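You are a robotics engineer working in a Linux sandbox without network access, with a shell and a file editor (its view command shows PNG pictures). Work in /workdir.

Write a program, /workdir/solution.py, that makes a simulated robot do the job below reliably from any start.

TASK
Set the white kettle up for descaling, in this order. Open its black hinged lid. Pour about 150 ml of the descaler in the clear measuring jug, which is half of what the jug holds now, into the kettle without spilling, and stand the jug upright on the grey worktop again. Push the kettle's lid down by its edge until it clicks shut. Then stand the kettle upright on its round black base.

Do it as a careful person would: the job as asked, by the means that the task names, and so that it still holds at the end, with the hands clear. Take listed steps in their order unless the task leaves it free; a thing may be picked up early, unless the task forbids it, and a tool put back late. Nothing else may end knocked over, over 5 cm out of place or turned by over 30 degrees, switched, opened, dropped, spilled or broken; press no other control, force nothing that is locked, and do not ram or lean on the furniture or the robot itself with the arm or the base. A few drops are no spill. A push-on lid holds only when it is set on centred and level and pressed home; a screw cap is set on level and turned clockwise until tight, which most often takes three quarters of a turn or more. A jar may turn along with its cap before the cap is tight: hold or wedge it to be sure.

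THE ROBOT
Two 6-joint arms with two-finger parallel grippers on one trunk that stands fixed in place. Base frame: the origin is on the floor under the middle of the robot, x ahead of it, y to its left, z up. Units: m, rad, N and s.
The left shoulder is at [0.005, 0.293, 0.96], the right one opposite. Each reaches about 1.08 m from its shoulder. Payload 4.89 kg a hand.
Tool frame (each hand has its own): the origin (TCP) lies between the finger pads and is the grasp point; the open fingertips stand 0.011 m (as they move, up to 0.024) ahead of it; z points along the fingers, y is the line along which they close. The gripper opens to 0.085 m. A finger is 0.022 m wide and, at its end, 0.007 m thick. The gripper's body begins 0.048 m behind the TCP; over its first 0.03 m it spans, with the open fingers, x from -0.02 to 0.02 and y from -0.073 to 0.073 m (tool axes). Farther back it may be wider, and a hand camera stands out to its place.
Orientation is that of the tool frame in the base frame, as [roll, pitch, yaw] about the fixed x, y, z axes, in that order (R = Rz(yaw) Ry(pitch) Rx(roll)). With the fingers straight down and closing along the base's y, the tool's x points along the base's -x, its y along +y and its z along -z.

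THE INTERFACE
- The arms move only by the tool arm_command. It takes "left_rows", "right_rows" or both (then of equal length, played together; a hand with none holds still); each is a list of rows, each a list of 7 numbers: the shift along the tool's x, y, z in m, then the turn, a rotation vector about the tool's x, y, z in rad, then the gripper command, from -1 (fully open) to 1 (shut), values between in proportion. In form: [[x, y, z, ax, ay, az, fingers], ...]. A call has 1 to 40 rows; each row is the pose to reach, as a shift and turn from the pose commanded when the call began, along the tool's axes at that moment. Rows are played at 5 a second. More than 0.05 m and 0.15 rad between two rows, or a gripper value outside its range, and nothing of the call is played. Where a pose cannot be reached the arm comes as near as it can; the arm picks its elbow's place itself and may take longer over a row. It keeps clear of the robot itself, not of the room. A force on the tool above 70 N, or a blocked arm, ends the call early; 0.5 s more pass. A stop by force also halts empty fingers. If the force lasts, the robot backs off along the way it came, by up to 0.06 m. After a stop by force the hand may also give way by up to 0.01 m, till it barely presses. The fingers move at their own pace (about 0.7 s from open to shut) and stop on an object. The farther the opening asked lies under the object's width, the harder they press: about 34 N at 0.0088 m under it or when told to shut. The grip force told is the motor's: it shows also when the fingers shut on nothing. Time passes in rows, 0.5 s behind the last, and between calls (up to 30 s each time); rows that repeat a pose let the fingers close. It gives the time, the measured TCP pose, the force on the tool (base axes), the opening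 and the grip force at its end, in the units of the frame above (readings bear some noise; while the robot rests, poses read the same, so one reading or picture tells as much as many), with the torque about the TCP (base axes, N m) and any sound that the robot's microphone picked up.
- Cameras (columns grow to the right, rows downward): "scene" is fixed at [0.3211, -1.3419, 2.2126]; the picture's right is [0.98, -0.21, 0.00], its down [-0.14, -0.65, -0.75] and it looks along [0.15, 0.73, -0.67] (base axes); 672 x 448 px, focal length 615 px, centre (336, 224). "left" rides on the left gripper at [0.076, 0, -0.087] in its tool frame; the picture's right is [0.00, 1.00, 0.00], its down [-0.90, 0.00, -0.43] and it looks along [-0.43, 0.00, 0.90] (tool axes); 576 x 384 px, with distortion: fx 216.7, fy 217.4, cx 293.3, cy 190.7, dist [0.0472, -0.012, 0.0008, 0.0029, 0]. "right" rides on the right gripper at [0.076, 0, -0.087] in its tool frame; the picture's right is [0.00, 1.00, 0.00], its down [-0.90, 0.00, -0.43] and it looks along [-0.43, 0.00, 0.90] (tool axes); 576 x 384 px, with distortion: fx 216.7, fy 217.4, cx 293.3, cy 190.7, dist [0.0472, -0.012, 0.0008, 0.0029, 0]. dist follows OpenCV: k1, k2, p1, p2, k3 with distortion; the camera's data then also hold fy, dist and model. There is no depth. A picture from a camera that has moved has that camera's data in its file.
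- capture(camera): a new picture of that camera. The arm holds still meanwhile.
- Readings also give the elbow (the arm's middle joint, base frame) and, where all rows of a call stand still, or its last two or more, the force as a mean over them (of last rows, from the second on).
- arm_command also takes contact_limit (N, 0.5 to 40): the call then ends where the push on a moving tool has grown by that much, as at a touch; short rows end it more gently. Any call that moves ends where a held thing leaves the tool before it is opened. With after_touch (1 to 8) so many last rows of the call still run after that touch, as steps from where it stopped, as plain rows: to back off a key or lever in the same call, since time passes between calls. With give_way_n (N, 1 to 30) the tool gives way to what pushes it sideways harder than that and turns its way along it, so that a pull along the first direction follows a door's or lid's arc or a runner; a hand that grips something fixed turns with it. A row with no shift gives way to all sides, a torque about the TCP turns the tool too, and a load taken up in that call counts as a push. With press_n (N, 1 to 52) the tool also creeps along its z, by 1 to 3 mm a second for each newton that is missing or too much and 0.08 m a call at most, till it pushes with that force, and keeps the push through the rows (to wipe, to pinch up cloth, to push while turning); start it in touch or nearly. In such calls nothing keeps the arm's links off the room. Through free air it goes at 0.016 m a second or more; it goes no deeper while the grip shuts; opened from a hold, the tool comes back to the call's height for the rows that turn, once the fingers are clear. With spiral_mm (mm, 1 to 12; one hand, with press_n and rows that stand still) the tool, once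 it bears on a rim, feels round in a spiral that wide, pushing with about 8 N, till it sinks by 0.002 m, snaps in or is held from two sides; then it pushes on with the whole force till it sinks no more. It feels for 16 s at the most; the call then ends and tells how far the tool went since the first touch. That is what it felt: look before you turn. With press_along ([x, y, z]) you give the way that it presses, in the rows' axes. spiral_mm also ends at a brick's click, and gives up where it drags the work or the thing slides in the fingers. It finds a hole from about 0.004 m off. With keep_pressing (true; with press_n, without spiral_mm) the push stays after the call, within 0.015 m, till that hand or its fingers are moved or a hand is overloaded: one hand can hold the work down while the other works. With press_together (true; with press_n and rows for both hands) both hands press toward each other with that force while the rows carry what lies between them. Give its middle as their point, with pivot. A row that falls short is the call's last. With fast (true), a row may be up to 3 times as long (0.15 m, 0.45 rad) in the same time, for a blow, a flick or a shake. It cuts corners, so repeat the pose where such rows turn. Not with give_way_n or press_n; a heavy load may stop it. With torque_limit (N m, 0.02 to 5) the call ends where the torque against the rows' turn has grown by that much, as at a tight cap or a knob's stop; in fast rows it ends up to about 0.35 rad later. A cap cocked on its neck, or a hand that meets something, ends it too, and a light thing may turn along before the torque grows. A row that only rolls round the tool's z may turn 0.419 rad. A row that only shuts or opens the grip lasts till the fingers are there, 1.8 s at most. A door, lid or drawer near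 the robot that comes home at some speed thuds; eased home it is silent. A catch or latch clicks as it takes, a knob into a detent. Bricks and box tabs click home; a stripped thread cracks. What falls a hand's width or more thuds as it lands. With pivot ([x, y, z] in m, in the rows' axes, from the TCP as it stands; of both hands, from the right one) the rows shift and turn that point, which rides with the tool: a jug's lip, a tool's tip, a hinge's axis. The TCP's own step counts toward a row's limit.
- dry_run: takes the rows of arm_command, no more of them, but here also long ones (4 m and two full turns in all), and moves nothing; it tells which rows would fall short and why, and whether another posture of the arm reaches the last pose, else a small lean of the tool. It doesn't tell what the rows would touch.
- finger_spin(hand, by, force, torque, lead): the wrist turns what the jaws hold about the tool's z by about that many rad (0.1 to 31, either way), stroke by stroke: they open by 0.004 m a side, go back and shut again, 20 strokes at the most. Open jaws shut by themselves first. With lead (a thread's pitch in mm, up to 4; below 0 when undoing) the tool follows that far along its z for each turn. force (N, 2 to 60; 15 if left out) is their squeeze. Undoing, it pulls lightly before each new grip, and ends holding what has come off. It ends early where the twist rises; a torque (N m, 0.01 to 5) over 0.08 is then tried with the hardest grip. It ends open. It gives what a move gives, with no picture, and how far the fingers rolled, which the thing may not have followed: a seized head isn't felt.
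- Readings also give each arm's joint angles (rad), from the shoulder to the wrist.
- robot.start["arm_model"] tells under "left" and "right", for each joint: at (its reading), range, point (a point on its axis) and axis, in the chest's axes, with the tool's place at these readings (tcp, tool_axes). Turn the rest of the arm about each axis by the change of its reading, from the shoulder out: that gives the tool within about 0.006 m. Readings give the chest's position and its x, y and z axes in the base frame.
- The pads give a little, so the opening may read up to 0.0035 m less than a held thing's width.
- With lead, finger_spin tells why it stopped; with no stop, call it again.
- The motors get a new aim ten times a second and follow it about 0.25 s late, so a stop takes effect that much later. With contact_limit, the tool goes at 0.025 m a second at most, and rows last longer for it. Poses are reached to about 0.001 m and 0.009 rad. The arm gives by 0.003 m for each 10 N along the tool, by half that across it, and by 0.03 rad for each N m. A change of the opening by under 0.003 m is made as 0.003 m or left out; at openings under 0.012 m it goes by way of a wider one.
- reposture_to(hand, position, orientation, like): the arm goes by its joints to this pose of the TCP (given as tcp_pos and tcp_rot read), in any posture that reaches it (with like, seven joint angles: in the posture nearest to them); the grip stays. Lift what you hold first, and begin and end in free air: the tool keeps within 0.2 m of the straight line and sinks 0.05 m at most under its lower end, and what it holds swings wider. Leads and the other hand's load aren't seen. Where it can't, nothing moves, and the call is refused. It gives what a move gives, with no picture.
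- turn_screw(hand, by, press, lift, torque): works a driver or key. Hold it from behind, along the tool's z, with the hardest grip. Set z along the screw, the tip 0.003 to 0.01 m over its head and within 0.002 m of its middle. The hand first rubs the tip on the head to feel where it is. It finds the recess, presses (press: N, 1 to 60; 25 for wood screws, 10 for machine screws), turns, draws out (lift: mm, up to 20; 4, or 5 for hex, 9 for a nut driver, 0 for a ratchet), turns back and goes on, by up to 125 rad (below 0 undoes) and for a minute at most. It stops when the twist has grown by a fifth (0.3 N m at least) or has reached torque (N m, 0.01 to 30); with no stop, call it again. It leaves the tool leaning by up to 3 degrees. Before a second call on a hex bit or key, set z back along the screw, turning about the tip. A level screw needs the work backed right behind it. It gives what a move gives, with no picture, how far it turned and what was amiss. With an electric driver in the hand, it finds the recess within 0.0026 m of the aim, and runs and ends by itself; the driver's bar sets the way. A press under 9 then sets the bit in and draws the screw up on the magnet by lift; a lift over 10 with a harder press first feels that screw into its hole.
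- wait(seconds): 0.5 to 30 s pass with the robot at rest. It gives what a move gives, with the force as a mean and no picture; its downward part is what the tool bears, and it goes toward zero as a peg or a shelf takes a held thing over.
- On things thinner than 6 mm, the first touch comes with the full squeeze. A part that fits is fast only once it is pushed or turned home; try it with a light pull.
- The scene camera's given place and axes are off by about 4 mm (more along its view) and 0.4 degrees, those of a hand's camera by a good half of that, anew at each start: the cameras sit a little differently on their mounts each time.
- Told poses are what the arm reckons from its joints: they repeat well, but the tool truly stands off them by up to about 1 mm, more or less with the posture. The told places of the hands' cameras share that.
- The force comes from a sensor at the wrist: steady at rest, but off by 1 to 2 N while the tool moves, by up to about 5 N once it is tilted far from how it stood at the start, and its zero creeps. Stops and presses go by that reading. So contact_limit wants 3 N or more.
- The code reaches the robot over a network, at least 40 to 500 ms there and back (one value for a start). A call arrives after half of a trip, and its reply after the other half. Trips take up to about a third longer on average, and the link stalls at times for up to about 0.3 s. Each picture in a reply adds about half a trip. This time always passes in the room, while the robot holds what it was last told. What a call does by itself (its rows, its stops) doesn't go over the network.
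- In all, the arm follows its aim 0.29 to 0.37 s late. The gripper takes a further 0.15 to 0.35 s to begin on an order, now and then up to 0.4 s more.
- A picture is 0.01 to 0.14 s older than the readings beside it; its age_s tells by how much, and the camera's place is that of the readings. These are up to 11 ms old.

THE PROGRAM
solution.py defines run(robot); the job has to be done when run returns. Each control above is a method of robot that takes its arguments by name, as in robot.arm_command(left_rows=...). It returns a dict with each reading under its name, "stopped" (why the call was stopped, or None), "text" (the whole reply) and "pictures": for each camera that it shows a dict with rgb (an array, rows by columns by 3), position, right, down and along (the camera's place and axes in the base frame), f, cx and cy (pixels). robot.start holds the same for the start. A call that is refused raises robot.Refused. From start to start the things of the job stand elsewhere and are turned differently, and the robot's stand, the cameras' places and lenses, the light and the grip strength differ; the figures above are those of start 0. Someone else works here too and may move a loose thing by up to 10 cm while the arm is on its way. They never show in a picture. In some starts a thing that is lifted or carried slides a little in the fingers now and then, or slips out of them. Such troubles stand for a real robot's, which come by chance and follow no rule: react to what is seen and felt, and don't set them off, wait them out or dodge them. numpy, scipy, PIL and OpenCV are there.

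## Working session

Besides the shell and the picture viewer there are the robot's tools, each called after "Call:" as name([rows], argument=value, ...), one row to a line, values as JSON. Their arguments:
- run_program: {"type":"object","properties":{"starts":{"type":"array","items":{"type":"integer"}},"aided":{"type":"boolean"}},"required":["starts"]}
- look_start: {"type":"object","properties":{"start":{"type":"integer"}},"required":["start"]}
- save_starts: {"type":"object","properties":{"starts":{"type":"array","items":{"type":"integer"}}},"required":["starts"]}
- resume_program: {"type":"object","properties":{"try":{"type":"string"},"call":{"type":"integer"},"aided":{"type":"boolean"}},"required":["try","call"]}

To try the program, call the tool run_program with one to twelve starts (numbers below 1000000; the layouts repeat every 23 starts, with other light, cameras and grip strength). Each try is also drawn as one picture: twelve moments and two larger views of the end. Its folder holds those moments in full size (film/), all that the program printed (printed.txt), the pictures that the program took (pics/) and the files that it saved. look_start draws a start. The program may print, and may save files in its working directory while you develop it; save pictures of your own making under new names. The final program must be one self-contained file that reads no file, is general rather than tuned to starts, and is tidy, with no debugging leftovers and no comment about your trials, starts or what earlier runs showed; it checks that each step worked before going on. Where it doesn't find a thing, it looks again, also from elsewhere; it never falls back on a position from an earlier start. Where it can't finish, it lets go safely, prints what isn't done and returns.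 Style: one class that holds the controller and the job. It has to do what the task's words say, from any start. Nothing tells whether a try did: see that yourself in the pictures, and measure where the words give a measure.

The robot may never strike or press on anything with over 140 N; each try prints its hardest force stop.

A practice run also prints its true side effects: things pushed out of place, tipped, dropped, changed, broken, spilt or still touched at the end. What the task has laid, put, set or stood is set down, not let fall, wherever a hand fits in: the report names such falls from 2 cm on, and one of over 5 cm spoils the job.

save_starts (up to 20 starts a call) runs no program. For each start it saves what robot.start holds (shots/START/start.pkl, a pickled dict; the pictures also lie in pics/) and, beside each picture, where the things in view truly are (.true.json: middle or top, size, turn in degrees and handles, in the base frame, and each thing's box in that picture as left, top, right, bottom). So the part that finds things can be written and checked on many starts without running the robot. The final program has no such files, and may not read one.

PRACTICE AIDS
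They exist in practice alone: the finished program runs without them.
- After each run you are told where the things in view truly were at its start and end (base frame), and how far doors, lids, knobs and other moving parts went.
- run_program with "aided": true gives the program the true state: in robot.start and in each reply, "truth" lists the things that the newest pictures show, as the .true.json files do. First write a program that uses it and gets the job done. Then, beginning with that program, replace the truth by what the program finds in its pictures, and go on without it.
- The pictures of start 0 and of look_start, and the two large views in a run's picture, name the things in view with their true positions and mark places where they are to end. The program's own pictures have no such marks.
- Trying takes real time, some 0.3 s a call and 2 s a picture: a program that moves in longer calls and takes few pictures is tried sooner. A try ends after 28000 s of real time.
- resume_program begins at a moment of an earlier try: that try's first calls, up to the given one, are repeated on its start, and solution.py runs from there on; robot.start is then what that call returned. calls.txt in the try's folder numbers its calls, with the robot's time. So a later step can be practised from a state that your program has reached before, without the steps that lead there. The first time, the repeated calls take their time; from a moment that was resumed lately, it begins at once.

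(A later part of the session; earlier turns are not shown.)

```bash
cd /workdir; cat src/d_plan* src/e_vision*
```

```text
    # ---- Plans: each gives a score, below zero where there is no way, and the choices that earn it ----

    @staticmethod
    def best(options):
        """The (score, choice) with the highest score."""
        return max(options, key=lambda option: option[0], default=(-1.0, None))

    @staticmethod
    def less(score, cost):
        return score if score < 0 else max(score - cost, 0.0)

    def knob_poses(self, grip):
        """Poses to come in on the lid's knob, to swing it open about the hinge, and to draw back."""
        swing = np.array([self.place["kettle"] @ turn(Y, angle, HINGE) @ grip for angle in np.linspace(0, LID_OPEN - DEG, 24)])
        return through([swing[0] @ BACK, swing[0]], 0.015), swing, through([swing[-1], swing[-1] @ BACK], 0.015)

    def plan_opening(self):
        """The hand and its grip on the knob."""
        options = []
        for bearing, lean in [(0, 20), (0, 35), (45, 35), (-45, 35), (80, 35), (-80, 35)]:
            cost = abs(bearing) / 150 + (lean - 20) / 50
            for hand, flip in itertools.product(HANDS, (-1, 1)):
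                slant = turn(Z, bearing * DEG, KNOB) @ turn(Y, -lean * DEG, KNOB)
                grip = pose(0.002 * Z) @ slant @ frame(KNOB + (0.0075 + lean / 6000) * Z, -Z, flip * X)
                ease = self.ease(hand, np.vstack(self.knob_poses(grip)), gap=0.06, near="kettle")
                options.append((self.less(ease, cost), (hand, grip)))
            if self.best(options)[0] >= 2 - cost:
                break
        return self.best(options)

    def push_poses(self, flip, lean):
        """Poses to come behind the open lid's edge, either side of the knob, to follow the edge down and to press it."""
        def at(angle):
            edge = HINGE + turn(Y, angle)[:3, :3] @ [-0.094, 0, 0.005]
            tool = turn(Y, -15 * DEG + (lean + 15 * DEG) * angle / LID_OPEN) @ frame(np.zeros(3), -Z, flip * X)
            return self.place["kettle"] @ pose(edge + 0.011 * flip * tool[:3, 0] - 0.02 * tool[:3, 2]) @ tool
        arc = np.array([at(angle) for angle in np.linspace(LID_OPEN, 7 * DEG, 20)])
        behind = pose(0.022 * self.place["kettle"][:3, 0]) @ arc[0]
        return through([pose(0.04 * Z) @ behind, behind, arc[0]], 0.015), arc, through([arc[-1], at(-5 * DEG)], 0.004)

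    def plan_shutting(self):
        """The hand, its flip and its lean behind the lid."""
        return self.best((self.less(self.ease(hand, np.vstack(self.push_poses(flip, lean * DEG)), gap=0.04, near="kettle"),
                                    abs(lean - 10) / 100), (hand, flip, lean * DEG))
                         for hand, flip, lean in itertools.product(HANDS, (-1, 1), (10, -15)))

    def pouring(self, side, tilt):
        """The jug's pose at a tilt, pouring into the kettle from the given compass side, clear of the open lid."""
        kettle = self.place["kettle"]
        reach = np.interp(tilt / DEG, [0, 45], [0.125, 0.015])
        height = np.interp(tilt / DEG, [45, 68], [0.257, 0.232])
        x, y = kettle[:2, 3] - kettle[:2, 0] * np.interp(abs(wrap(side - yaw_of(kettle))) / DEG, [90, 140], [0.033, 0])
        return standing(x, y, side) @ pose([reach, 0, height]) @ turn(Y, -tilt) @ pose(-JUG_LIP)

    def round_kettle(self, start, goal, bulge, extra_turn):
        """Upright poses of a carried thing from start to goal, on a curve round the kettle."""
        centre = self.place["kettle"][:3, 3] * [1, 1, 0]
        a, b, share = start[:3, 3] - centre, goal[:3, 3] - centre, np.linspace(0, 1, 17)
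        bearing = np.arctan2(a[1], a[0])
        bearings = bearing + share * wrap(np.arctan2(b[1], b[0]) - bearing)
        radii = np.hypot(*a[:2]) * (1 - share) + np.hypot(*b[:2]) * share + bulge * np.sin(np.pi * share)
        points = centre + heading(bearings) * radii[:, None] + np.outer(a[2] * (1 - share) + b[2] * share, Z)
        yaws = yaw_of(start) + share * (wrap(yaw_of(goal) - yaw_of(start)) + extra_turn)
        return np.array([pose(point) @ turn(Z, yaw) for point, yaw in zip(points, yaws)])

    def plan_jug_carry(self, hand, grip, start, goal, alone=True):
        """The jug's poses between two places in the air."""
        long_way = -2 * np.pi * np.sign(wrap(yaw_of(goal) - yaw_of(start)))
        options = []
        for extra_turn, bulge in itertools.product((0, long_way), (0, 0.05, 0.1)):
            path = self.round_kettle(start, goal, bulge, extra_turn)
            ease = self.ease(hand, path @ grip, alone, gap=0.05, load=("jug", inv(grip)))
            options.append((self.less(ease, bulge + 0.05 * abs(extra_turn)), path))
            if ease > 1.8:
                break
        return self.best(options)

    def plan_pouring_side(self, hand, grip, start):
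        """The side of the kettle from which the jug, now in the air at start, is poured."""
        spout, options, found = yaw_of(self.place["kettle"]) + np.pi, [], (-1.0, None)
        for side in spout + np.arange(-90, 91, 15) * DEG:
            poses = [self.pouring(side, tilt) @ grip for tilt in np.linspace(0, 74 * DEG, 12)]
            ease = self.ease(hand, poses, gap=0.05, near="kettle", load=("jug", inv(grip)))
            cost = 0.5 * np.linalg.norm(self.pouring(side, 0)[:2, 3] - start[:2, 3]) + 0.15 * (side - spout) ** 2
            options.append((self.less(ease, cost), ease, cost, side))
        for hope, ease, cost, side in sorted(options, reverse=True):
            if hope > found[0]:
                carry, _ = self.plan_jug_carry(hand, grip, start, self.pouring(side, 0))
                found = self.best([found, (self.less(min(ease, carry), cost), side)])
        return found

    def plan_pouring(self):
        """The hand and its grip on the jug: one finger inside the back wall, the other outside the handle."""
        jug, options = self.place["jug"], []
        for hand, flip in itertools.product(HANDS, (1, -1)):
            grip = frame(JUG_GRIP, -Z - 0.06 * X, flip * Y)
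            ease = self.ease(hand, through([jug @ grip, JUG_LIFT @ jug @ grip]), gap=0.07, near="jug")
            if ease > self.best(options)[0]:
                options.append((min(ease, self.plan_pouring_side(hand, grip, JUG_LIFT @ jug)[0]), (hand, grip)))
        return self.best(options)

    def plan_return(self, hand):
        """The held jug's poses on the way to a free place at or near the one it came from, and that place."""
        grip, now, home, (x, y) = inv(self.load[hand][1]), self.where("jug"), self.place["jug"], self.corner
        if apart(now, home)[0] < 0.04:
            return 2.0, (np.array([pose(0.025 * Z) @ home] * 17), home)
        start = standing(*now[:2, 3], yaw_of(now), JUG_LIFT[2, 3])
        shifts = [np.zeros(3)] + [length * heading(bearing * DEG) for length in (0.04, 0.08, 0.14) for bearing in range(0, 360, 45)]
        options = []
        for cost, shift, spin in sorted((8 * np.linalg.norm(shift) + 0.3 * abs(spin), tuple(shift), spin)
                                        for shift in shifts for spin in np.arange(-3, 4) * 50 * DEG):
            goal = standing(*(home[:2, 3] + shift[:2]), yaw_of(home) + spin)
            if self.best(options)[0] > 1.2 - cost:
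                break
            if any(shift) and not (goal[0, 3] > x + 0.085 and y + 0.08 < goal[1, 3] < y + WORKTOP_WIDTH - 0.075):
                continue
            ease = self.ease(hand, through([goal @ grip, JUG_LIFT @ goal @ grip]), False, gap=0.07, load=self.load[hand])
            if ease >= 0:
                carry, path = self.plan_jug_carry(hand, grip, start, JUG_LIFT @ goal, alone=False)
                options.append((self.less(min(ease, carry), cost), (path, goal)))
        return self.best(options)

    def kettle_path(self, start, spin):
        """Poses of the kettle from where it is, low over the worktop, to above its base, turned by spin."""
        a, b = start[:2, 3], self.place["base"][:2, 3]
        return np.array([standing(*(a + (b - a) * share), yaw_of(start) + spin * min(1, 1.25 * share), KETTLE_LIFT)
                         for share in np.linspace(0, 1, 11)])

    def plan_kettle_spin(self, hand, grip, start):
        """The turn with which the kettle in this grip is carried to its base."""
        found = -1.0, None
        for spin in sorted(np.arange(-160, 161, 20) * DEG, key=abs):
            cost = 0.15 * abs(spin)
            if 2 - cost > found[0]:
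                path = self.kettle_path(start, spin)
                ease = self.ease(hand, path @ grip, gap=0.045, near="base", load=("kettle", inv(grip)))
                if ease - cost > found[0]:
                    seated = pose((BASE_SEAT - KETTLE_LIFT) * Z) @ path[-1]
                    with self.supposing(kettle=seated):
                        leave = self.ease(hand, through([seated @ grip, seated @ grip @ BACK]), gap=0.058, near="kettle")
                    found = self.best([found, (self.less(min(ease, leave), cost), spin)])
        return found

    def plan_carrying(self):
        """The hand and its grip on the kettle: jaws rolled across the handle's bar, so that their edges take the weight."""
        kettle, options = self.place["kettle"], []
        for hand, way, flip in itertools.product(HANDS, (1, -1), (1, -1)):
            level = frame(np.array([KETTLE_BAR, 0, 0.106]), way * Y, flip * (Z * np.cos(JAW_ROLL) + X * np.sin(JAW_ROLL)))
            grip = level @ turn(Y, -flip * KETTLE_SLANT) @ pose(0.002 * Z)
            ease = self.ease(hand, through([kettle @ grip @ BACK, kettle @ grip]), gap=0.058, near="kettle")
            if ease > self.best(options)[0]:
                options.append((min(ease, self.plan_kettle_spin(hand, grip, kettle)[0]), (hand, grip)))
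        return self.best(options)

    def plan_sliding(self, path):
        """The hand and its grip on the handle's top with which the kettle is slid along these poses."""
        options = []
        for hand, flip in itertools.product(HANDS, (1,) if self.lid else (1, -1)):
            bar = np.array([0.098, 0, 0.185])
            grip = turn(Y, 30 * DEG if self.lid else 0, bar) @ frame(bar, -Z, flip * X)
            ease = self.ease(hand, path @ grip, gap=0.05, near="base", load=("kettle", inv(grip)))
            for end in path[0], path[-1]:
                with self.supposing(kettle=end):
                    ease = ease if ease < 0 else min(ease, self.ease(hand, [end @ grip @ BACK], gap=0.05, near="kettle"))
            options.append((ease, (hand, grip)))
        return self.best(options)

    def plan_shift(self, steps):
        """Poses along which to slide the kettle so that the steps, given as (plan, lid angle), become easy."""
        kettle, (x, y) = self.place["kettle"], self.corner

        def rate(place, bar):
            score = 2.0
            for plan, lid in steps:
                if score > bar:
                    with self.supposing(kettle=place, lid=lid):
                        score = min(score, plan()[0])
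            return score

        found = rate(kettle, -1), None
        shifts = [np.zeros(3)] + [length * heading(bearing * DEG) for length in (0.05, 0.1, 0.15) for bearing in range(0, 360, 60)]
        moves = [(0.2 + 0.12 * abs(spin) + 3 * np.linalg.norm(shift), spin, tuple(shift))
                 for spin in np.arange(-180, 181, 20) * DEG for shift in shifts]
        for cost, spin, shift in sorted(moves)[1:]:
            goal = kettle[:3, 3] + shift
            if found[0] > 0.9 or found[0] > 2 - cost:
                break
            if any(shift) and not (goal[0] > x + 0.093 and goal[1] > y + 0.085 and np.linalg.norm(goal - self.place["base"][:3, 3]) > 0.23):
                continue
            path = np.array([pose(share * np.array(shift)) @ kettle @ turn(Z, share * spin) for share in np.linspace(0, 1, 13)])
            slide = self.plan_sliding(path)[0]
            if slide >= 0:
                found = self.best([found, (self.less(min(slide + 1, rate(path[-1], max(found[0], 0) + cost)), cost), path)])
        return found

    # ---- Seeing: a thing is found by laying its outline on the edges in the pictures ----

    def snap(self, hand):
        """A view: a hand camera's picture with its edges, in which what lies behind the other arm is not free."""
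        view = self.prepare(self.note(self.robot.capture(camera=hand))["pictures"][hand], self.gap(hand))
        return self.screen({**view, "camera": view["camera"] @ self.mount[hand]}, OTHER[hand])

    def screen(self, view, hand):
        """Shortens the view's free depths to the balls that cover an arm."""
        _, centres, radii = self.arm_balls(hand, self.joints(hand)[None], self.gap(hand))
        centres = moved(inv(view["camera"]), centres[0])
        for u, v, depth, radius in zip(*self.pixels(view, centres), centres[:, 2], radii):
            if depth > 0.1:
                disc = cv2.circle(np.zeros(view["free"].shape, np.uint8), (int(u), int(v)), int(view["f"] * radius / depth), 1, -1)
                view["free"][disc > 0] = np.minimum(view["free"][disc > 0], depth)
        return view

    def find_mount(self, hand, picture):
        """How a camera sits off its told place, going by the open fingers in its picture."""
        view, tool = self.prepare(picture, FULL_GAP), self.tool(hand)
        view["free"][3:-3, 3:-3] = 1
        seen = self.fit([view], "gripper", FINGERS, tool, CAMERA, (3, 2.5, 3.5, 0.15, 0.15, 0.15), 800)
        return inv(view["camera"]) @ tool @ inv(seen) @ view["camera"]

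    @staticmethod
    def edges(image, noise):
        """Maps of edge strength (up to about 200) for 24 directions, measured against the noise and the strongest edge nearby."""
        u, v = np.meshgrid(*[np.arange(-10, 11)] * 2)
        slopes = []
        for angle in np.arange(12) * 15 * DEG:
            across, along = u * np.cos(angle) + v * np.sin(angle), v * np.cos(angle) - u * np.sin(angle)
            kernel = across * np.exp(-across ** 2 / 2 - along ** 2 / 32)
            slopes.append(cv2.filter2D(image, -1, kernel / np.sum(kernel * across)))
        slopes = np.array(slopes + [-slope for slope in slopes])
        shares = slopes / np.hypot(cv2.GaussianBlur(cv2.dilate(slopes.max(0), np.ones((3, 3))), (0, 0), 1), noise)
        return (200 * np.clip(shares, 0, 1.1) ** 2).astype(np.uint8)

    def prepare(self, picture, gap):
        """Adds the picture's edges, sharp and widened, and a map of the depths to which the sight is free."""
        grey = picture["rgb"].astype(np.float32) @ np.float32([0.5, 0.3, 0.2])
        sharp = self.edges(grey, 0.8 + 0.02 * cv2.GaussianBlur(grey, (0, 0), 3))
        wide = np.array([cv2.GaussianBlur(cv2.dilate(layer, np.ones((5, 5))), (0, 0), 1.2) for layer in sharp])
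        rows, columns = np.indices(grey.shape)
        aside = np.abs(columns - picture["cx"]) - 950 * gap
        free = 9.0 * (rows < np.interp(aside, [-12, -10, 28, 60, 220], [325, 205, 205, 250, 325]))
        free[:3] = free[:, :3] = free[:, -3:] = 0
        camera = pose(picture["position"], np.transpose([picture[axis] for axis in ("right", "down", "along")]))
        return {**picture, "camera": camera, "free": free, "sharp": sharp, "wide": wide}

    @staticmethod
    def pixels(view, points):
        """Columns and rows of points given in the camera's frame."""
        k1, k2, p1, p2, _ = view["dist"]
        x, y = (points[..., k] / np.maximum(points[..., 2], 1e-3) for k in (0, 1))
        square = np.minimum(x * x + y * y, 3)
        gain = 1 + square * (k1 + k2 * square)
        return (view["cx"] + view["f"] * (x * gain + 2 * p1 * x * y + p2 * (square + 2 * x * x)),
                view["cy"] + view["fy"] * (y * gain + 2 * p2 * x * y + p1 * (square + 2 * y * y)))

    def trace(self, view, name, outline, places):
        """Where an outline's edges fall in a view for each of the poses: column, row, direction (0 to 24) and weight."""
        middle, tangent, outward, normal = np.split(outline[:, :12], 4, axis=1)
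        wide, thick, side, _, facing, taper, weight = outline[:, 12:].T
        seen_from = inv(view["camera"]) @ places
        eyes = inv(seen_from)[:, :3, 3]
        a, b, c = (eyes @ axis.T - dot(middle, axis) for axis in (outward / wide[:, None], normal / thick[:, None], tangent))
        size = np.hypot(a, b)
        cosine = (1 + taper * c) / size
        side = np.where(side == 0, -np.sign(b), side)
        sine = side * np.sqrt(np.maximum(1 - cosine ** 2, 0))
        offsets = (((a * cosine - b * sine) * wide / size)[..., None] * outward
                   + ((b * cosine + a * sine) * thick / size)[..., None] * normal)
        points = moved(seen_from, middle + offsets)
        u, v = self.pixels(view, points)
        u2, v2 = self.pixels(view, moved(seen_from, middle + offsets + 0.001 * (tangent + taper[:, None] * offsets)))
        inside = (points[..., 2] > 0.02) & (np.abs(cosine) < 0.98) & ((facing == 0) | (a > 0))
        inside &= points[..., 2] < map_coordinates(view["free"], [v, u], order=0)
        kettle = places if name == "kettle" else self.where("kettle")
        if kettle is not None:
            local = inv(kettle) @ places
            inside &= ~self.behind_kettle(moved(local, eyes[:, None]), moved(local, middle + offsets))
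        length = np.minimum(np.hypot(u2 - u, v2 - v) * points[..., 2] / (0.001 * view["f"]), 1)
        direction = np.arctan2(side * (u - u2), side * (v2 - v)) / (15 * DEG) % 24
        return u, v, direction, weight * inside * length

    def match(self, views, name, outline, places, layer):
        """For each of the poses, the summed strength of the edges under the outline, and how much of it shows."""
        strength = shown = 0
        for view in views:
            u, v, direction, weight = self.trace(view, name, outline, places)
            seen = weight > 0
            either = seen & (outline[:, 15] == 0)
            edges = np.zeros((2, *u.shape))
            for k, which in enumerate((seen, either)):
                at = [direction[which] + 12 * k, v[which], u[which]]
                edges[k, which] = map_coordinates(view[layer], at, float, order=1, mode="grid-wrap") / 200
            strength, shown = strength + dot(edges.max(0), weight), shown + weight.sum(1)
        return strength, shown

    def evidence(self, views, name, outline, places, layer):
        """The strength beyond what chance gives."""
        strength, shown = self.match(views, name, outline, places, layer)
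        return strength - CHANCE[layer] * shown

    def fit(self, views, name, outline, place, pivot, spread, first=300):
        """The pose near place, shifted and turned about the pivot by about spread, at which the outline lies best."""
        def poses(steps):
            result = np.tile(np.eye(4), (len(steps), 1, 1))
            result[:, :3, :3] = Rotation.from_rotvec(steps[:, 3:] * spread[3:] * DEG).as_matrix()
            result[:, :3, 3] = steps[:, :3] * spread[:3] / 1000 + pivot - result[:, :3, :3] @ pivot
            return place @ result

        random, mean, scatter, spread = np.random.default_rng(0), np.zeros(6), np.eye(6), np.array(spread, float)
        for count, layer in [(first, "wide")] + [(100, "wide")] * 4 + [(100, "sharp")] * 10:
            steps = random.multivariate_normal(mean, scatter, count)
            scores = self.evidence(views, name, outline, poses(steps), layer) - 0.3 * dot(steps, steps)
            better = steps[np.argsort(-scores)[:16]]
            shares = unit(np.arange(16.0, 0, -1) ** 0.75) ** 2
            scatter = 0.35 * scatter + 0.65 * (better - mean).T * shares @ (better - mean)
            mean = shares @ better
        return poses(mean[None])[0]

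    def outline(self, name):
        if name == "kettle":
            return np.vstack([ROUND_PARTS[name], RIMS[name][(RIMS[name][:, 0] < -0.04) | (self.lid > 0)], HANDLES[name], LID[self.lid]])
        return ROUND_PARTS[name] if name == "base" else np.vstack([ROUND_PARTS[name], RIMS[name], HANDLES[name]])

    def likeness(self, views, name, outline, place):
        """The mean strength of the edges under an outline, and how much of it shows."""
        strength, shown = self.match(views, name, outline, place[None], "sharp")
        return strength[0] / max(shown[0], 1), shown[0]

    def found(self, views, name, outline, place, least):
        likeness, shown = self.likeness(views, name, outline, place)
        return likeness * min(shown / least, 1) > FOUND[name]

    def peaks(self, views, name, outline, xs, ys, count):
        """The spots on the worktop at which the outline lies best."""
        spots = np.tile(standing(0, 0, 0), (len(xs), len(ys), 1, 1))
        spots[..., 0, 3], spots[..., 1, 3] = xs[:, None], ys
        scores = np.array([self.evidence(views, name, outline, row, "wide") for row in spots])
        tops = scores == maximum_filter(scores, 5)
        return spots[tops][np.argsort(-scores[tops])[:count]]

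    def find_corner(self, views):
        """Finds the worktop's near right corner."""
        edges = np.vstack(WORKTOP_EDGES)
        spot = self.peaks(views, "worktop", edges, np.arange(0.25, 0.52, 0.007), np.arange(-0.5, -0.14, 0.007), 1)[0]
        spot = self.fit(views, "worktop", edges, spot, 0.2 * (X + Y), (4, 4, 1, 0.1, 0.1, 0.3), 100)
        if all(self.found(views, "worktop", edge, spot, 20) for edge in WORKTOP_EDGES):
            self.corner = tuple(spot[:2, 3])
        return self.corner

    def search(self, name, views):
        """Looks for a thing all over the worktop, and for the kettle on its base too."""
        xs, ys = (start + np.arange(0.02, 0.62, 0.008) for start in self.corner)
        rough = np.vstack([ROUND_PARTS[name], RIMS[name][RIMS[name][:, 0] > -0.04]]) if name in RIMS else ROUND_PARTS[name]
        spots = list(self.peaks(views, name, rough[::2], xs, ys, 6))
        if name == "kettle" and "base" in self.place:
            spots.append(pose(BASE_SEAT * Z) @ self.place["base"])
        turns = np.array([turn(Z, yaw * DEG) for yaw in range(0, 360, 6)])
        options = []
        for lid in LID if name == "kettle" else [self.lid]:
            with self.supposing(lid=lid):
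                outline, guesses = self.outline(name), np.array(spots)[:, None] @ turns
                scores = np.array([self.evidence(views, name, outline, guess, "wide") for guess in guesses])
                for k in np.argsort(-scores.max(1))[:3]:
                    place = self.fit(views, name, outline, guesses[k, scores[k].argmax()], 0.1 * Z, STANDING_SPREAD, 150)
                    if self.found(views, name, outline, place, 60):
                        options.append((self.evidence(views, name, outline, place[None], "sharp")[0], place))
        if options:
            self.place[name] = self.settled(self.best(options)[1])
        return bool(options)

    @staticmethod
    def settled(place):
        """The upright pose on the worktop, or on the base, that is meant by this one."""
        middle = moved(place, 0.1 * Z[None])[0]
        return standing(*middle[:2], yaw_of(place), BASE_SEAT * (place[2, 3] > WORKTOP_Z + BASE_SEAT / 2))

    def refit(self, name, views):
        """Looks for a thing, standing or held, near where it should be, and tells whether it is there."""
        hand = next((hand for hand, (held, _) in self.load.items() if held == name), None)
        pivot, spread = (inv(self.load[hand][1])[:3, 3], HELD_SPREAD[name]) if hand else (0.1 * Z, STANDING_SPREAD)
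        outline, places = self.outline(name), [self.where(name)]
        for scale, tries in [(0.3, 100), (1, 1200), (1, 300)] if hand else [(0.4, 100), (1, 400)]:
            places.append(self.fit(views, name, outline, places[-1], pivot, scale * np.array(spread), tries))
        place = places[self.evidence(views, name, outline, np.array(places), "sharp").argmax()]
        likeness, shown = self.likeness(views, name, outline, place)
        if likeness < STILL_THERE[name] + 1 / np.sqrt(max(shown, 1)):
            return False
        if hand:
            self.load[hand] = name, inv(self.aim[hand]) @ place
        else:
            self.place[name] = self.settled(place)
        return True

    def confirm(self, name, views, least=0):
        """It is trouble if a thing isn't where it should be, unless less than least of its outline would show there."""
        if self.likeness(views, name, self.outline(name), self.where(name))[1] >= least and not self.refit(name, views):
            if name not in [held for held, _ in self.load.values()]:
                self.search(name, views)
            raise Trouble(f"the {name} isn't where it was")

    def check_lid(self, views):
        """Sees whether the lid stands open; in doubt it is as it was."""
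        with self.supposing(lid=LID_OPEN):
            likeness, shown = self.likeness(views, "kettle", LID[LID_OPEN], self.where("kettle"))
        if shown > 18:
            self.lid = LID_OPEN * (likeness > (0.17 if self.lid else 0.26))

    def level_evidence(self, view, jug):
        """How well the edge of the liquid's darker, greener surface shows in a view of the jug, for each of the AMOUNTS."""
        up, levels = jug[2, :3], np.linspace(-0.05, 0.1, 76)
        outward = loop(1, 0, 60)
        red, green, _ = cv2.split(np.log(view["rgb"].astype(np.float32) + 15))
        views = [view, {**view, "sharp": self.edges(cv2.GaussianBlur(100 * (red - green), (0, 0), 0.8), 0.5)}]
        scores = []
        for level in np.interp(AMOUNTS, [self.volume(tilt_of(jug), level) + 1e-3 * level for level in levels], levels):
            heights = (level * up[2] - JUG_INSIDE * outward @ up) / (up[2] + JUG_FLARE * outward @ up)
            edge = outward * (JUG_INSIDE + JUG_FLARE * heights[:, None]) + np.outer(heights, Z)
            outline = stroke(edge, up, dark=True, weight=heights[1:] > JUG_FLOOR + 0.004)
            scores.append(self.evidence(views, "jug", outline, jug[None], "sharp")[0])
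        return np.array(scores)
```

```bash
cd /workdir; cat src/f_job*; cat dev/aid.py dev/mock.py dev/mockall.sh
```

```text
    # ---- Looking ----

    def survey(self):
        """Looks over the worktop from one place after another until everything not in a hand is found."""
        hands = [hand for hand in HANDS if hand not in self.load]
        names = [name for name in ("kettle", "base", "jug") if name not in [held for held, _ in self.load.values()]]
        views = []
        for count, (x, y, bearing) in enumerate([(0.52, -0.1, -140), (0.5, 0.14, 140), (0.7, -0.08, -110),
                                                 (0.6, 0.05, 100), (0.5, -0.05, 180), (0.62, 0.1, -160)], 1):
            hand = hands[0] if bearing < 0 else hands[-1]
            try:
                views.append(self.look([hand], np.array([x, y, 1.0]), (bearing + np.array([0, 30, -30, 60, -60])) * DEG,
                                       (65, 78) if count < 3 else (52, 65, 78), (0.42, 0.47)))
            except Trouble as trouble:
                print("Skipping a view:", trouble)
            if len(views) >= 3 and (self.corner or self.find_corner(views)) and all(self.search(name, views) for name in names):
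                return self.check_lid(views)
        raise Trouble("not everything is to be seen")

    def inspect(self, name, hand):
        """Looks at a standing thing from above and aside, and confirms its place."""
        place = self.place[name]
        bearings = yaw_of(place) + np.array([110, -110, 80, -80, 140, -140, 180, 40, -40]) * DEG
        height, elevations, distances = {"kettle": (0.17, (58, 72), (0.27, 0.33)), "jug": (0.06, (55, 70), (0.27, 0.33))}[name]
        target, sights = place[:3, 3] + height * Z, moved(place, ring(0.055, 0.05, 6)) if name == "jug" else ()
        views = [self.look([hand, OTHER[hand]], target, bearings, elevations, distances, sights)]
        self.confirm(name, views)
        if name == "kettle":
            self.check_lid(views)

    def watch(self, hand, tools, target, bearings, elevations, sights):
        """Brings the free hand's camera to bear on the target, if there is room clear of where the working hand will go."""
        self.reserved = {hand: self.inverse(hand, np.asarray(tools))}
        choices = self.viewpoints([OTHER[hand]], target, bearings, elevations, (0.32, 0.4, 0.48, 0.56), sights)
        self.reserved = {}
        self.go_to_view(choices)

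    # ---- Handling ----

    def reach_for(self, hand, name, way, gap):
        """Goes to the first pose of way(), confirms the thing's place from there, and feels along the rest."""
        self.park(OTHER[hand])
        self.travel(hand, way()[0], gap)
        self.confirm(name, [self.snap(hand)])
        self.follow(hand, way()[:1])
        if self.follow(hand, way(), 0.016, touch=6):
            raise Trouble(f"the hand met something on its way to the {name}")

    def take(self, hand, name, grip, gap, widths):
        """Grips a standing thing; the opening must then lie within widths."""
        self.reach_for(hand, name, lambda: [self.place[name] @ grip @ BACK, self.place[name] @ grip], gap)
        self.jaws(hand, 0)
        if not widths[0] < self.gap(hand) < widths[1]:
            raise Trouble(f"the grip on the {name} isn't right")

    def let_go(self, hand, gap):
        """Opens the fingers and draws the hand back along them."""
        self.jaws(hand, gap)
        self.load.pop(hand, None)
        if self.follow(hand, [self.aim[hand] @ BACK], 0.016, touch=6):
            raise Trouble("the hand caught on something as it drew back")

    def carry(self, hand, places, step=0.025, angle=0.1, touch=None):
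        """Moves the held thing through these poses of its own."""
        return self.follow(hand, np.asarray(places) @ inv(self.load[hand][1]), step, angle, touch)

    def set_down(self, hand, place):
        """Lowers the held thing on to the place till it is borne, and lets go."""
        name = self.load[hand][0]
        self.carry(hand, [pose(0.025 * Z) @ place], 0.015)
        if not self.carry(hand, [pose(-0.025 * Z) @ place], 0.004, touch=8 if name == "kettle" else 4):
            raise Trouble(f"the {name} isn't borne by anything")
        self.place[name] = place
        self.let_go(hand, min(self.gap(hand) + 0.02, 0.07))

    def make_easy(self, *steps):
        """Slides or turns the kettle where the steps, given as (plan, lid angle), are awkward as it stands."""
        _, path = self.plan_shift(steps)
        if path is not None:
            hand, grip = self.need(self.plan_sliding(path), "slide the kettle")
            self.take(hand, "kettle", grip, 0.05, (0.012, 0.034))
            self.follow(hand, self.place["kettle"] @ inv(path[0]) @ path @ grip, 0.008, 0.06)
            self.place["kettle"] = self.aim[hand] @ inv(grip)
            self.let_go(hand, 0.05)
            self.inspect("kettle", hand)

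    def put_jug_back(self, hand):
        """Stands the held jug where it stood, or else as near to there as there is room."""
        self.upright(hand)
        plan = self.plan_return(hand)
        if plan[0] < 0.5:
            self.park(OTHER[hand])
            plan = self.plan_return(hand)
        path, goal = self.need(plan, "put the jug back")
        for leg in path[:9], path[9:]:
            self.carry(hand, leg)
            self.refit("jug", [self.snap(hand)])
        self.set_down(hand, goal)

    def recover(self):
        """Sets down whatever is held, and frees the hands."""
        for hand in HANDS:
            if hand in self.load and self.gap(hand) < 0.012:
                del self.load[hand]
        for hand, (name, _) in list(self.load.items()):
            if name == "jug":
                self.put_jug_back(hand)
            else:
                now, home = self.where("kettle"), self.place["kettle"]
                self.park(OTHER[hand])
                self.carry(hand, [standing(*place[:2, 3], yaw_of(place), KETTLE_LIFT) for place in (now, home)], 0.02, 0.08)
                self.set_down(hand, home)
        for hand in HANDS:
            if self.clearance(hand, self.joints(hand)[None], gap=FULL_GAP, alone=True) < 0.015:
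                self.let_go(hand, min(max(self.gap(hand) + 0.022, 0.05), 0.07))

    # ---- Pouring ----

    @staticmethod
    def volume(tilt, level):
        """Millilitres in the jug at a tilt, where the liquid's surface crosses the jug's axis at this level."""
        heights = np.linspace(JUG_FLOOR, JUG_LIP[2], 284)
        radii = JUG_INSIDE + JUG_FLARE * heights
        cut = np.clip((level - heights) / (radii * np.tan(max(tilt, 0.01))), -1, 1)
        return 1e6 * np.trapezoid(radii ** 2 * (np.arccos(-cut) + cut * np.sqrt(1 - cut ** 2)), heights)

    def kept(self, tilt):
        """Millilitres that the jug keeps at a tilt, while the rest runs out."""
        return self.volume(tilt, JUG_LIP[2] - JUG_WEIR * np.tan(tilt))

    def tip(self, hand, side, tilt):
        now = tilt_of(self.where("jug"))
        tilts = np.linspace(now, tilt, 2 + int(abs(tilt - now) / 0.08))[1:]
        self.carry(hand, [self.pouring(side, angle) for angle in tilts], 0.03, 0.13)

    def upright(self, hand):
        """Tips the held jug back and away from the kettle."""
        if tilt_of(self.where("jug")) > 15 * DEG:
            self.tip(hand, yaw_of(self.where("jug")), 0.0)

    def check_hold(self, hand):
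        """Sees how the jug sits in the hand; it is trouble if it has slid far. Gives the view."""
        view = self.snap(hand)
        self.confirm("jug", [view])
        if inv(self.load[hand][1])[2, 3] > JUG_GRIP[2] + 0.012:
            raise Trouble("the jug is sliding out of the fingers")
        return view

    def check_kettle(self, hand):
        """Sees with the free hand that the kettle still stands where it did, with its lid open."""
        views = [self.snap(OTHER[hand])]
        self.confirm("kettle", views, 18)
        self.check_lid(views)
        if not self.lid:
            raise Trouble("the lid fell shut")

    def gauge(self, hand, side, expected, doubt):
        """Millilitres in the held jug, read off the edge of its surface at tilts too small to pour."""
        scores = -((AMOUNTS - expected) / doubt) ** 2
        for count, tilt in enumerate((44, 41, 38, 35), 1):
            self.tip(hand, side, tilt * DEG)
            self.pause(0.5)
            scores += self.level_evidence(self.check_hold(hand), self.where("jug"))
            amount = AMOUNTS[scores.argmax()]
            if count > 1 and scores.max() > scores[np.abs(AMOUNTS - amount) > 16].max() + 6:
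                break
        return amount

    def meter(self, hand, side):
        """Pours a little less than the measure, reads what is left, and tops up.

        The measure lies between the 150 ml and the half fill asked for, where they differ.
        """
        self.left = self.gauge(hand, side, self.left, 120)
        self.full = self.full or self.left
        goal, error, tilts = self.full - np.sqrt(MEASURE * self.full / 2), 0.0, np.linspace(76, 30, 47) * DEG
        for spare in (10, 0, 0, 0):
            if self.left < goal + 9:
                return
            self.check_kettle(hand)
            tilt = np.interp(goal + spare - error, [self.kept(tilt) for tilt in tilts], tilts)
            for seconds in 2, 4:
                self.tip(hand, side, tilt)
                self.pause(seconds)
                self.check_hold(hand)
            expected = self.kept(tilt_of(self.where("jug")))
            self.left = self.gauge(hand, side, min(expected + error, self.left), 30)
            error = self.left - expected if error else 0.7 * (self.left - expected)
        if self.left > goal + 15:
            raise Trouble("too little runs out of the jug")

    # ---- The job ----

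    def open_lid(self):
        if self.lid:
            return
        self.make_easy((self.plan_opening, 0), (self.plan_shutting, LID_OPEN), (self.plan_carrying, 0), (self.plan_pouring, LID_OPEN))
        hand, grip = self.need(self.plan_opening(), "open the lid")
        self.take(hand, "kettle", grip, 0.05, (0.014, 0.032))
        self.follow(hand, self.knob_poses(grip)[1], 0.02, 0.08)
        self.lid = LID_OPEN
        self.let_go(hand, 0.05)
        self.inspect("kettle", hand)
        if not self.lid:
            raise Trouble("the lid didn't stay open")

    def pour(self):
        if not self.poured:
            self.open_lid()
            self.make_easy((self.plan_pouring, LID_OPEN))
            self.inspect("jug", self.need(self.plan_pouring(), "pour")[0])
            hand, grip = self.need(self.plan_pouring(), "pour")
            self.take(hand, "jug", grip, 0.07, (0.04, 0.058))
            self.load[hand] = "jug", inv(grip)
            self.check_hold(hand)
            kettle, start = self.place["kettle"], JUG_LIFT @ self.place["jug"]
            side = self.need(self.plan_pouring_side(hand, grip, start), "pour")
            path = self.need(self.plan_jug_carry(hand, grip, start, self.pouring(side, 0)), "carry the jug")

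            sweep = np.array([self.place["jug"], *path[::2], *[self.pouring(side, tilt * DEG) for tilt in (20, 40, 60, 74)]])
            bearings = side + np.array([90, -90, 120, -120, 60, -60, 150, -150, 180]) * DEG
            self.watch(hand, sweep @ grip, kettle[:3, 3] + 0.17 * Z, bearings, (35, 48, 22, 60), moved(kettle, ring(0.06, 0.2, 8)))
            for leg in [pose(0.025 * Z) @ self.place["jug"]], path[:9], path[9:]:
                self.check_kettle(hand)
                self.carry(hand, leg)
                self.check_hold(hand)
            self.meter(hand, side)
            self.poured = True
            self.put_jug_back(hand)
        self.inspect("jug", min(HANDS, key=lambda hand: apart(self.aim[hand], self.place["jug"])[0]))
        print(f"Poured {self.full - self.left:.0f} ml of {self.full:.0f} ml.")

    def shut_lid(self):
        if not self.lid:
            return
        self.make_easy((self.plan_shutting, LID_OPEN))
        hand, flip, lean = self.need(self.plan_shutting(), "shut the lid")
        self.reach_for(hand, "kettle", lambda: self.push_poses(flip, lean)[0][:-1], 0.04)
        _, arc, press = self.push_poses(flip, lean)
        self.heard = ""
        self.follow(hand, arc, 0.012)
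        pressed = self.follow(hand, press, touch=8)
        self.lid = 0.0
        self.follow(hand, [pose(0.08 * Z) @ self.aim[hand]])
        self.inspect("kettle", hand)
        if self.lid or not (pressed or "click" in self.heard):
            raise Trouble("the lid didn't shut")

    def follow_kettle(self, hand):
        """Confirms the kettle in both hands' pictures, and the base where the free hand sees it."""
        views = [self.snap(side) for side in (OTHER[hand], hand)]
        self.confirm("kettle", views)
        self.confirm("base", views, 18)

    def seated(self):
        offset = self.place["kettle"][:2, 3] - self.place["base"][:2, 3]
        return np.linalg.norm(offset) < 0.012 and tilt_of(self.place["kettle"]) < 2.5 * DEG

    def seat_kettle(self):
        self.shut_lid()
        if self.seated():
            return
        self.make_easy((self.plan_carrying, 0))
        hand, grip = self.need(self.plan_carrying(), "carry the kettle")
        self.take(hand, "kettle", grip, 0.058, (0.022, 0.052))
        self.load[hand] = "kettle", inv(grip)
        start, base = self.place["kettle"], self.place["base"]
        spin = self.need(self.plan_kettle_spin(hand, grip, start), "carry the kettle")
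        path = self.kettle_path(start, spin)
        sights = moved(base, np.vstack([ring(0.088, 0.02, 8), ring(0.06, 0.12, 3), ring(0.06, 0.24, 3)]))
        bearings = -SIDE[hand] * np.array([110, 90, 130, 150, 170, 190, 70]) * DEG
        self.watch(hand, [*(path[::2] @ grip), path[-1] @ grip @ BACK], base[:3, 3] + [-0.05, 0, 0.11], bearings, (32, 45, 58), sights)
        near = max(1, np.argmax(np.linalg.norm(path[:, :2, 3] - base[:2, 3], axis=1) < 0.19))
        self.carry(hand, path[:1], 0.008)
        self.follow_kettle(hand)
        self.carry(hand, path[:near], 0.02, 0.08)
        self.follow_kettle(hand)
        if self.carry(hand, self.kettle_path(start, spin)[near - 1:], 0.01, 0.05, touch=12):
            raise Trouble("the kettle met something on its way")
        for _ in range(3):
            self.follow_kettle(hand)
            above = self.kettle_path(start, spin)[-1]
            distance, twist = apart(self.where("kettle"), above)
            self.carry(hand, [above], 0.008, 0.04)
            if distance < 0.006 and twist < 3 * DEG:
                break
        self.set_down(hand, pose((BASE_SEAT - KETTLE_LIFT) * Z) @ above)
        self.follow_kettle(hand)
        if not self.seated() or self.lid:
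            raise Trouble("the kettle doesn't sit on its base with the lid shut")

    def insist(self, step):
        """Tries a step, and after any trouble frees the hands, looks afresh and tries again."""
        for attempt in range(5):
            try:
                if attempt:
                    self.recover()
                if attempt or not self.place:
                    self.survey()
                step()
                return True
            except (Trouble, self.robot.Refused) as trouble:
                print(f"Trouble at {self.readings['time']:.0f} s: {trouble}.")
        return False

    def run(self):
        steps = [("opening the lid", self.open_lid), ("pouring the descaler", self.pour),
                 ("shutting the lid", self.shut_lid), ("standing the kettle on its base", self.seat_kettle)]
        while steps and self.insist(steps[0][1]):
            steps.pop(0)
        for action in [self.recover] * bool(steps) + [lambda: self.park("right"), lambda: self.park("left")]:
            with contextlib.suppress(Trouble, self.robot.Refused):
                action()
        print("Not done: " + ", ".join(name for name, _ in steps) + "." if steps else "Done.")


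def run(robot):
    KettleJob(robot).run()
import pickle,time
def kabsch(A,B):
    A=np.array(A,float);B=np.array(B,float);a,b=A.mean(0),B.mean(0);U,_,V=np.linalg.svd((B-b).T@(A-a));R=U@np.diag([1,1,np.linalg.det(U@V)])@V;return pose(b-R@a,R)
def true_pose(t,name):
    if name=='base':
        b=t['kettle base'];p=b.get('top') or b['centre'];return standing(p[0],p[1],0)
    if name=='jug':
        j=t['measuring jug'];c=np.array(j['centre']);y=j['yaw']*DEG
        if j['tilt']==0 and j['foot_top_z'][0]<0.912:
            p=c-0.0145*heading(y);return standing(p[0],p[1],y)
        d=unit(np.array(j['handles'][0])-c);side=unit(np.cross(Z,d));R=np.stack([d,side,np.cross(d,side)],1)@turn(Y,np.arctan2(0.0075,0.081))[:3,:3]
        return pose(c-R@[0.0145,0,0.0725],R)
    k=t['kettle'];l=t['kettle lid'];y=k['yaw']*DEG
    if k['tilt']==0 and k['foot_top_z'][0]<0.912:
        p=np.array(k['centre'])-0.0285*heading(y);return standing(p[0],p[1],y)
    A=[(0.0285,0,0.098),(0.1225,0,0.113),HINGE,HINGE+0.1*Y];B=[k['centre'],k['handles'][0],l['pivot'],np.array(l['pivot'])+0.1*unit(np.array(l['axis']))]
    if abs(l['now'])<1: A.append((-0.016,0,0.222));B.append(l['handles'][0])
    return kabsch(A,B)
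class Dev(KettleJob):
    """the real program, recording pictures and, where given, the truth"""
    def __init__(s,robot):
        s.truth={};s.log=[];s.ev=[];s.tag='';super().__init__(robot);s.note(robot.start)
    def note(s,r):
        for t in r.get('truth') or []: s.truth[t['name']]=t
        return super().note(r)
    def say(s,*a): s.ev.append('%5.0f '%s.readings['time']+' '.join(map(str,a)))
    def record(s,cam,pic):
        pic={**pic,'rgb':cv2.imencode('.png',pic['rgb'])[1]}
        s.log.append(dict(tag=s.tag,cam=cam,pic=pic,truth=dict(s.truth),fresh=[t['name'] for t in s.readings.get('truth') or []],readings={k:v for k,v in s.readings.items() if k not in('pictures','truth','arm_model','text')},
            place=dict(s.place),load=dict(s.load),lid=s.lid,corner=s.corner,aim=dict(s.aim)))
    def snap(s,cam):
        import sys;s.tag='/'.join(sys._getframe(k).f_code.co_name for k in(3,2,1))
        v=super().snap(cam);s.record(cam,s.readings['pictures'][cam]);v['n']=len(s.log)-1;return v
    def likeness(s,views,name,outline,place):
        r=super().likeness(views,name,outline,place);s.last=place,*r;return r
    def tell(s,what,name,views,before):
        F,q,sh=s.last;f=lambda D:'[%d %d %d|%.1f %.1f %.1f]'%(*np.round(D[:3,3]*1000),*Rotation.from_matrix(D[:3,:3]).as_rotvec()/DEG)
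        held=[h for h in s.load if s.load[h][0]==name];out=[what,s.tag[:-5],views[-1]['n'],name+'*'*len(held),'q%.2f/%.0f'%(q,sh)]
        if before is not None: out+=['mv',f(inv(before)@F)]
        with contextlib.suppress(KeyError): out+=['err',f(inv(true_pose(s.truth,name))@F)]
        s.say(*out,*['gap%.1f/%.0f'%(s.gap(h)*1000,s.readings[h+'_gripper_force']) for h in held])
    def search(s,name,views):
        ok=super().search(name,views)
        if ok: s.likeness(views,name,s.outline(name),s.place[name])
        s.tell('search' if ok else 'MISS',name,views,None);return ok
    def refit(s,name,views):
        before=s.where(name);ok=super().refit(name,views);s.tell('fit' if ok else 'NOFIT',name,views,before);return ok
    def check_lid(s,views):
        super().check_lid(views);s.say('lid %d q%.2f/%.0f'%(s.lid>0,*s.last[1:]),s.truth.get('kettle lid',{}).get('now',''))
    def follow(s,hand,poses,*a,**k):
        r=super().follow(hand,poses,*a,**k)
        if r: import sys;s.say('touch',sys._getframe(1).f_code.co_name,sys._getframe(2).f_code.co_name,'short %.1f'%(apart(poses[-1],s.tool(hand))[0]*1000),s.force(hand))
        return r
    def recover(s):
        s.say('RECOVER');super().recover()
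    def level_evidence(s,view,jug):
        e=super().level_evidence(view,jug);k=e.argmax();s.say('level tilt %.1f'%(tilt_of(jug)/DEG),AMOUNTS[k],'%.1f/%.1f'%(e[k],e[np.abs(AMOUNTS-AMOUNTS[k])>16].max()));return e
    def gauge(s,hand,side,expected,doubt):
        r=super().gauge(hand,side,expected,doubt);s.say('GAUGE expected %.0f read %.0f'%(expected,r));return r
    def tip(s,hand,side,tilt):
        if tilt>50*DEG: s.say('tip %.1f'%(tilt/DEG))
        super().tip(hand,side,tilt)
    def save(s):
        pickle.dump(s.log,open('log.pkl','wb'));open('events.txt','w').write('\n'.join(s.ev)+'\n')
class Mocked(KettleJob):
    def __init__(s,robot):
        s.truth={t['name']:t for t in robot.start['truth']};super().__init__(robot);s.inside=300
    def find_mount(s,*a): pass
    def snap(s,cam): return None
    def match(s,*a): return [0],[0]
    def find_corner(s,views):
        w=s.truth['sink unit worktop']['top'];s.corner=(w[0]-0.311,w[1]-0.29);return True
    def search(s,name,views):
        if name not in s.place: s.place[name]=true_pose(s.truth,name)
        return True
    def confirm(s,*a,**k): pass
    def refit(s,*a): return True
    def check_lid(s,*a): pass
    def level_evidence(s,view,jug): return -np.abs(AMOUNTS-s.inside)
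    def tip(s,hand,side,tilt):
        super().tip(hand,side,tilt)
        if tilt>50*DEG: s.inside=min(s.inside,s.volume(tilt,JUG_LIP[2]-JUG_WEIR*np.tan(tilt)))
    def watch(s,hand,*a):
        super().watch(hand,*a);print('W' if apart(s.aim[OTHER[hand]],s.rest_pose(OTHER[hand]))[0]>0.001 else 'blind',end=' ')
    def make_easy(s,*steps):
        a=s.place['kettle'];super().make_easy(*steps)
        if a is not s.place['kettle']: print('slide%d'%len(steps),end=' ')
def dump_jug(s):
    """practice only: empties the jug on the worktop, so that the report tells what was left in it"""
    jug=s.place['jug'];R=[]
    def arc(x,y,a): return [standing(x,y,a)@pose([0,0,0.25])@turn(Y,-t)@pose(-JUG_LIP) for t in np.linspace(0,95*DEG,14)]
    for hand,f in itertools.product(HANDS,(1,-1)):
        grip=frame(JUG_GRIP,-Z-0.06*X,f*Y);e=s.ease(hand,through([jug@grip,JUG_LIFT@jug@grip]),gap=0.07,near='jug')
        if e>=0: R+=[(min(e,s.ease(hand,through(np.array([JUG_LIFT@jug]+arc(*p,a))@grip),gap=0.05,load=('jug',inv(grip)))),(hand,grip,arc(*p,a))) for a in np.arange(0,360,20)*DEG for p in[(0.5,0),(0.5,-0.1),(0.55,0.05)]]
    hand,grip,P=s.need(s.best(R),'dump')
    s.take(hand,'jug',grip,0.07,(0.04,0.058));s.load[hand]='jug',inv(grip);s.carry(hand,[JUG_LIFT@jug]);s.carry(hand,P);s.pause(10)
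def run(robot):
    if type(robot).__name__=='Mock': return Mocked(robot).run()
    s=Dev(robot)
    for c,p in robot.start['pictures'].items(): s.tag='start';s.record(c,p)
    try:
        s.run()
        if DUMP: dump_jug(s)
    finally: s.save()
DUMP=False
"""kinematic stand-in for the robot, to catch logic errors and planning gaps offline"""
import sys,json,pickle,time,numpy as np
ns={'__name__':'sol'};exec(compile(open('/workdir/solution.py').read(),'solution.py','exec'),ns);globals().update({k:v for k,v in ns.items() if not k.startswith('__')})
class Mock:
    Refused=ValueError
    def __init__(m,s):
        m.start=pickle.load(open(f'/workdir/shots/{s}/start.pkl','rb'));m.T={}
        for c in['left','right','scene']:
            for t in json.load(open(f'/workdir/shots/{s}/pics/000_{c}.true.json'))['things']: m.T[t['name']]={**m.T.get(t['name'],{}),**t}
        m.start['truth']=list(m.T.values());m.r={k:v for k,v in m.start.items() if k!='pictures'}
        m.P={h:pose(m.r[h+'_tcp_pos'],Rotation.from_euler('xyz',m.r[h+'_tcp_rot']).as_matrix()) for h in HANDS};m.n=0
    def reply(m,dt,**kw):
        m.n+=1;m.r['time']+=dt
        for h in HANDS:
            m.r[h+'_tcp_pos']=m.P[h][:3,3].tolist();m.r[h+'_tcp_rot']=Rotation.from_matrix(m.P[h][:3,:3]).as_euler('xyz').tolist()
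            m.r[h+'_joint angles']=np.insert(KettleJob.inverse(h,m.P[h][None])[0],2,0).tolist();m.r[h+'_mean force']=[0,0,0]
        return {**m.r,**kw}
    def arm_command(m,contact_limit=None,**kw):
        for h in HANDS:
            rows=np.array(kw.get(h+'_rows',[]))
            if len(rows):
                Ts=[m.P[h]]+[m.P[h]@pose(r[:3],Rotation.from_rotvec(r[3:6]).as_matrix()) for r in rows];assert len(rows)<=40
                for a,b in zip(Ts,Ts[1:]): d,t=apart(a,b);assert d<=0.05 and t<=0.15,(d,t)
                n=len(rows);g=(1-rows[-1,6])/2*0.0853;was=m.r[h+'_finger_gap']
                m.r[h+'_finger_gap']=g if g>0 else {50:0.0235,70:0.049,58:0.035}.get(round(was*1000),was)
                if contact_limit in(4,8): m.P[h]=Ts[int(n*0.4)];return m.reply(2,stopped='as much as was asked')
                m.P[h]=Ts[-1]
        return m.reply(0.2*n+0.9)
    def wait(m,seconds): return m.reply(seconds)
    def capture(m,camera): return m.reply(0.2,pictures={camera:m.start['pictures'][camera]})
if __name__=='__main__':
    for s in map(int,sys.argv[1:]):
        print(s,end=': ');m=Mock(s);t=time.time();ns['run'](m);print('  sim %.0f calls %d cpu %.1f'%(m.r['time'],m.n,time.time()-t))
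#!/bin/bash
cd /tmp && (python3 /workdir/dev/mock.py $(seq ${1:-0} $((${1:-0}+11))) > /tmp/m1.txt 2>&1 & python3 /workdir/dev/mock.py $(seq $((${1:-0}+12)) ${2:-22}) > /tmp/m2.txt 2>&1; wait); cat /tmp/m1.txt /tmp/m2.txt | tr '\n' ' ' | sed 's/cpu [0-9.]* /&\n/g; s/Poured 150 ml of 300 ml./P/g'
```

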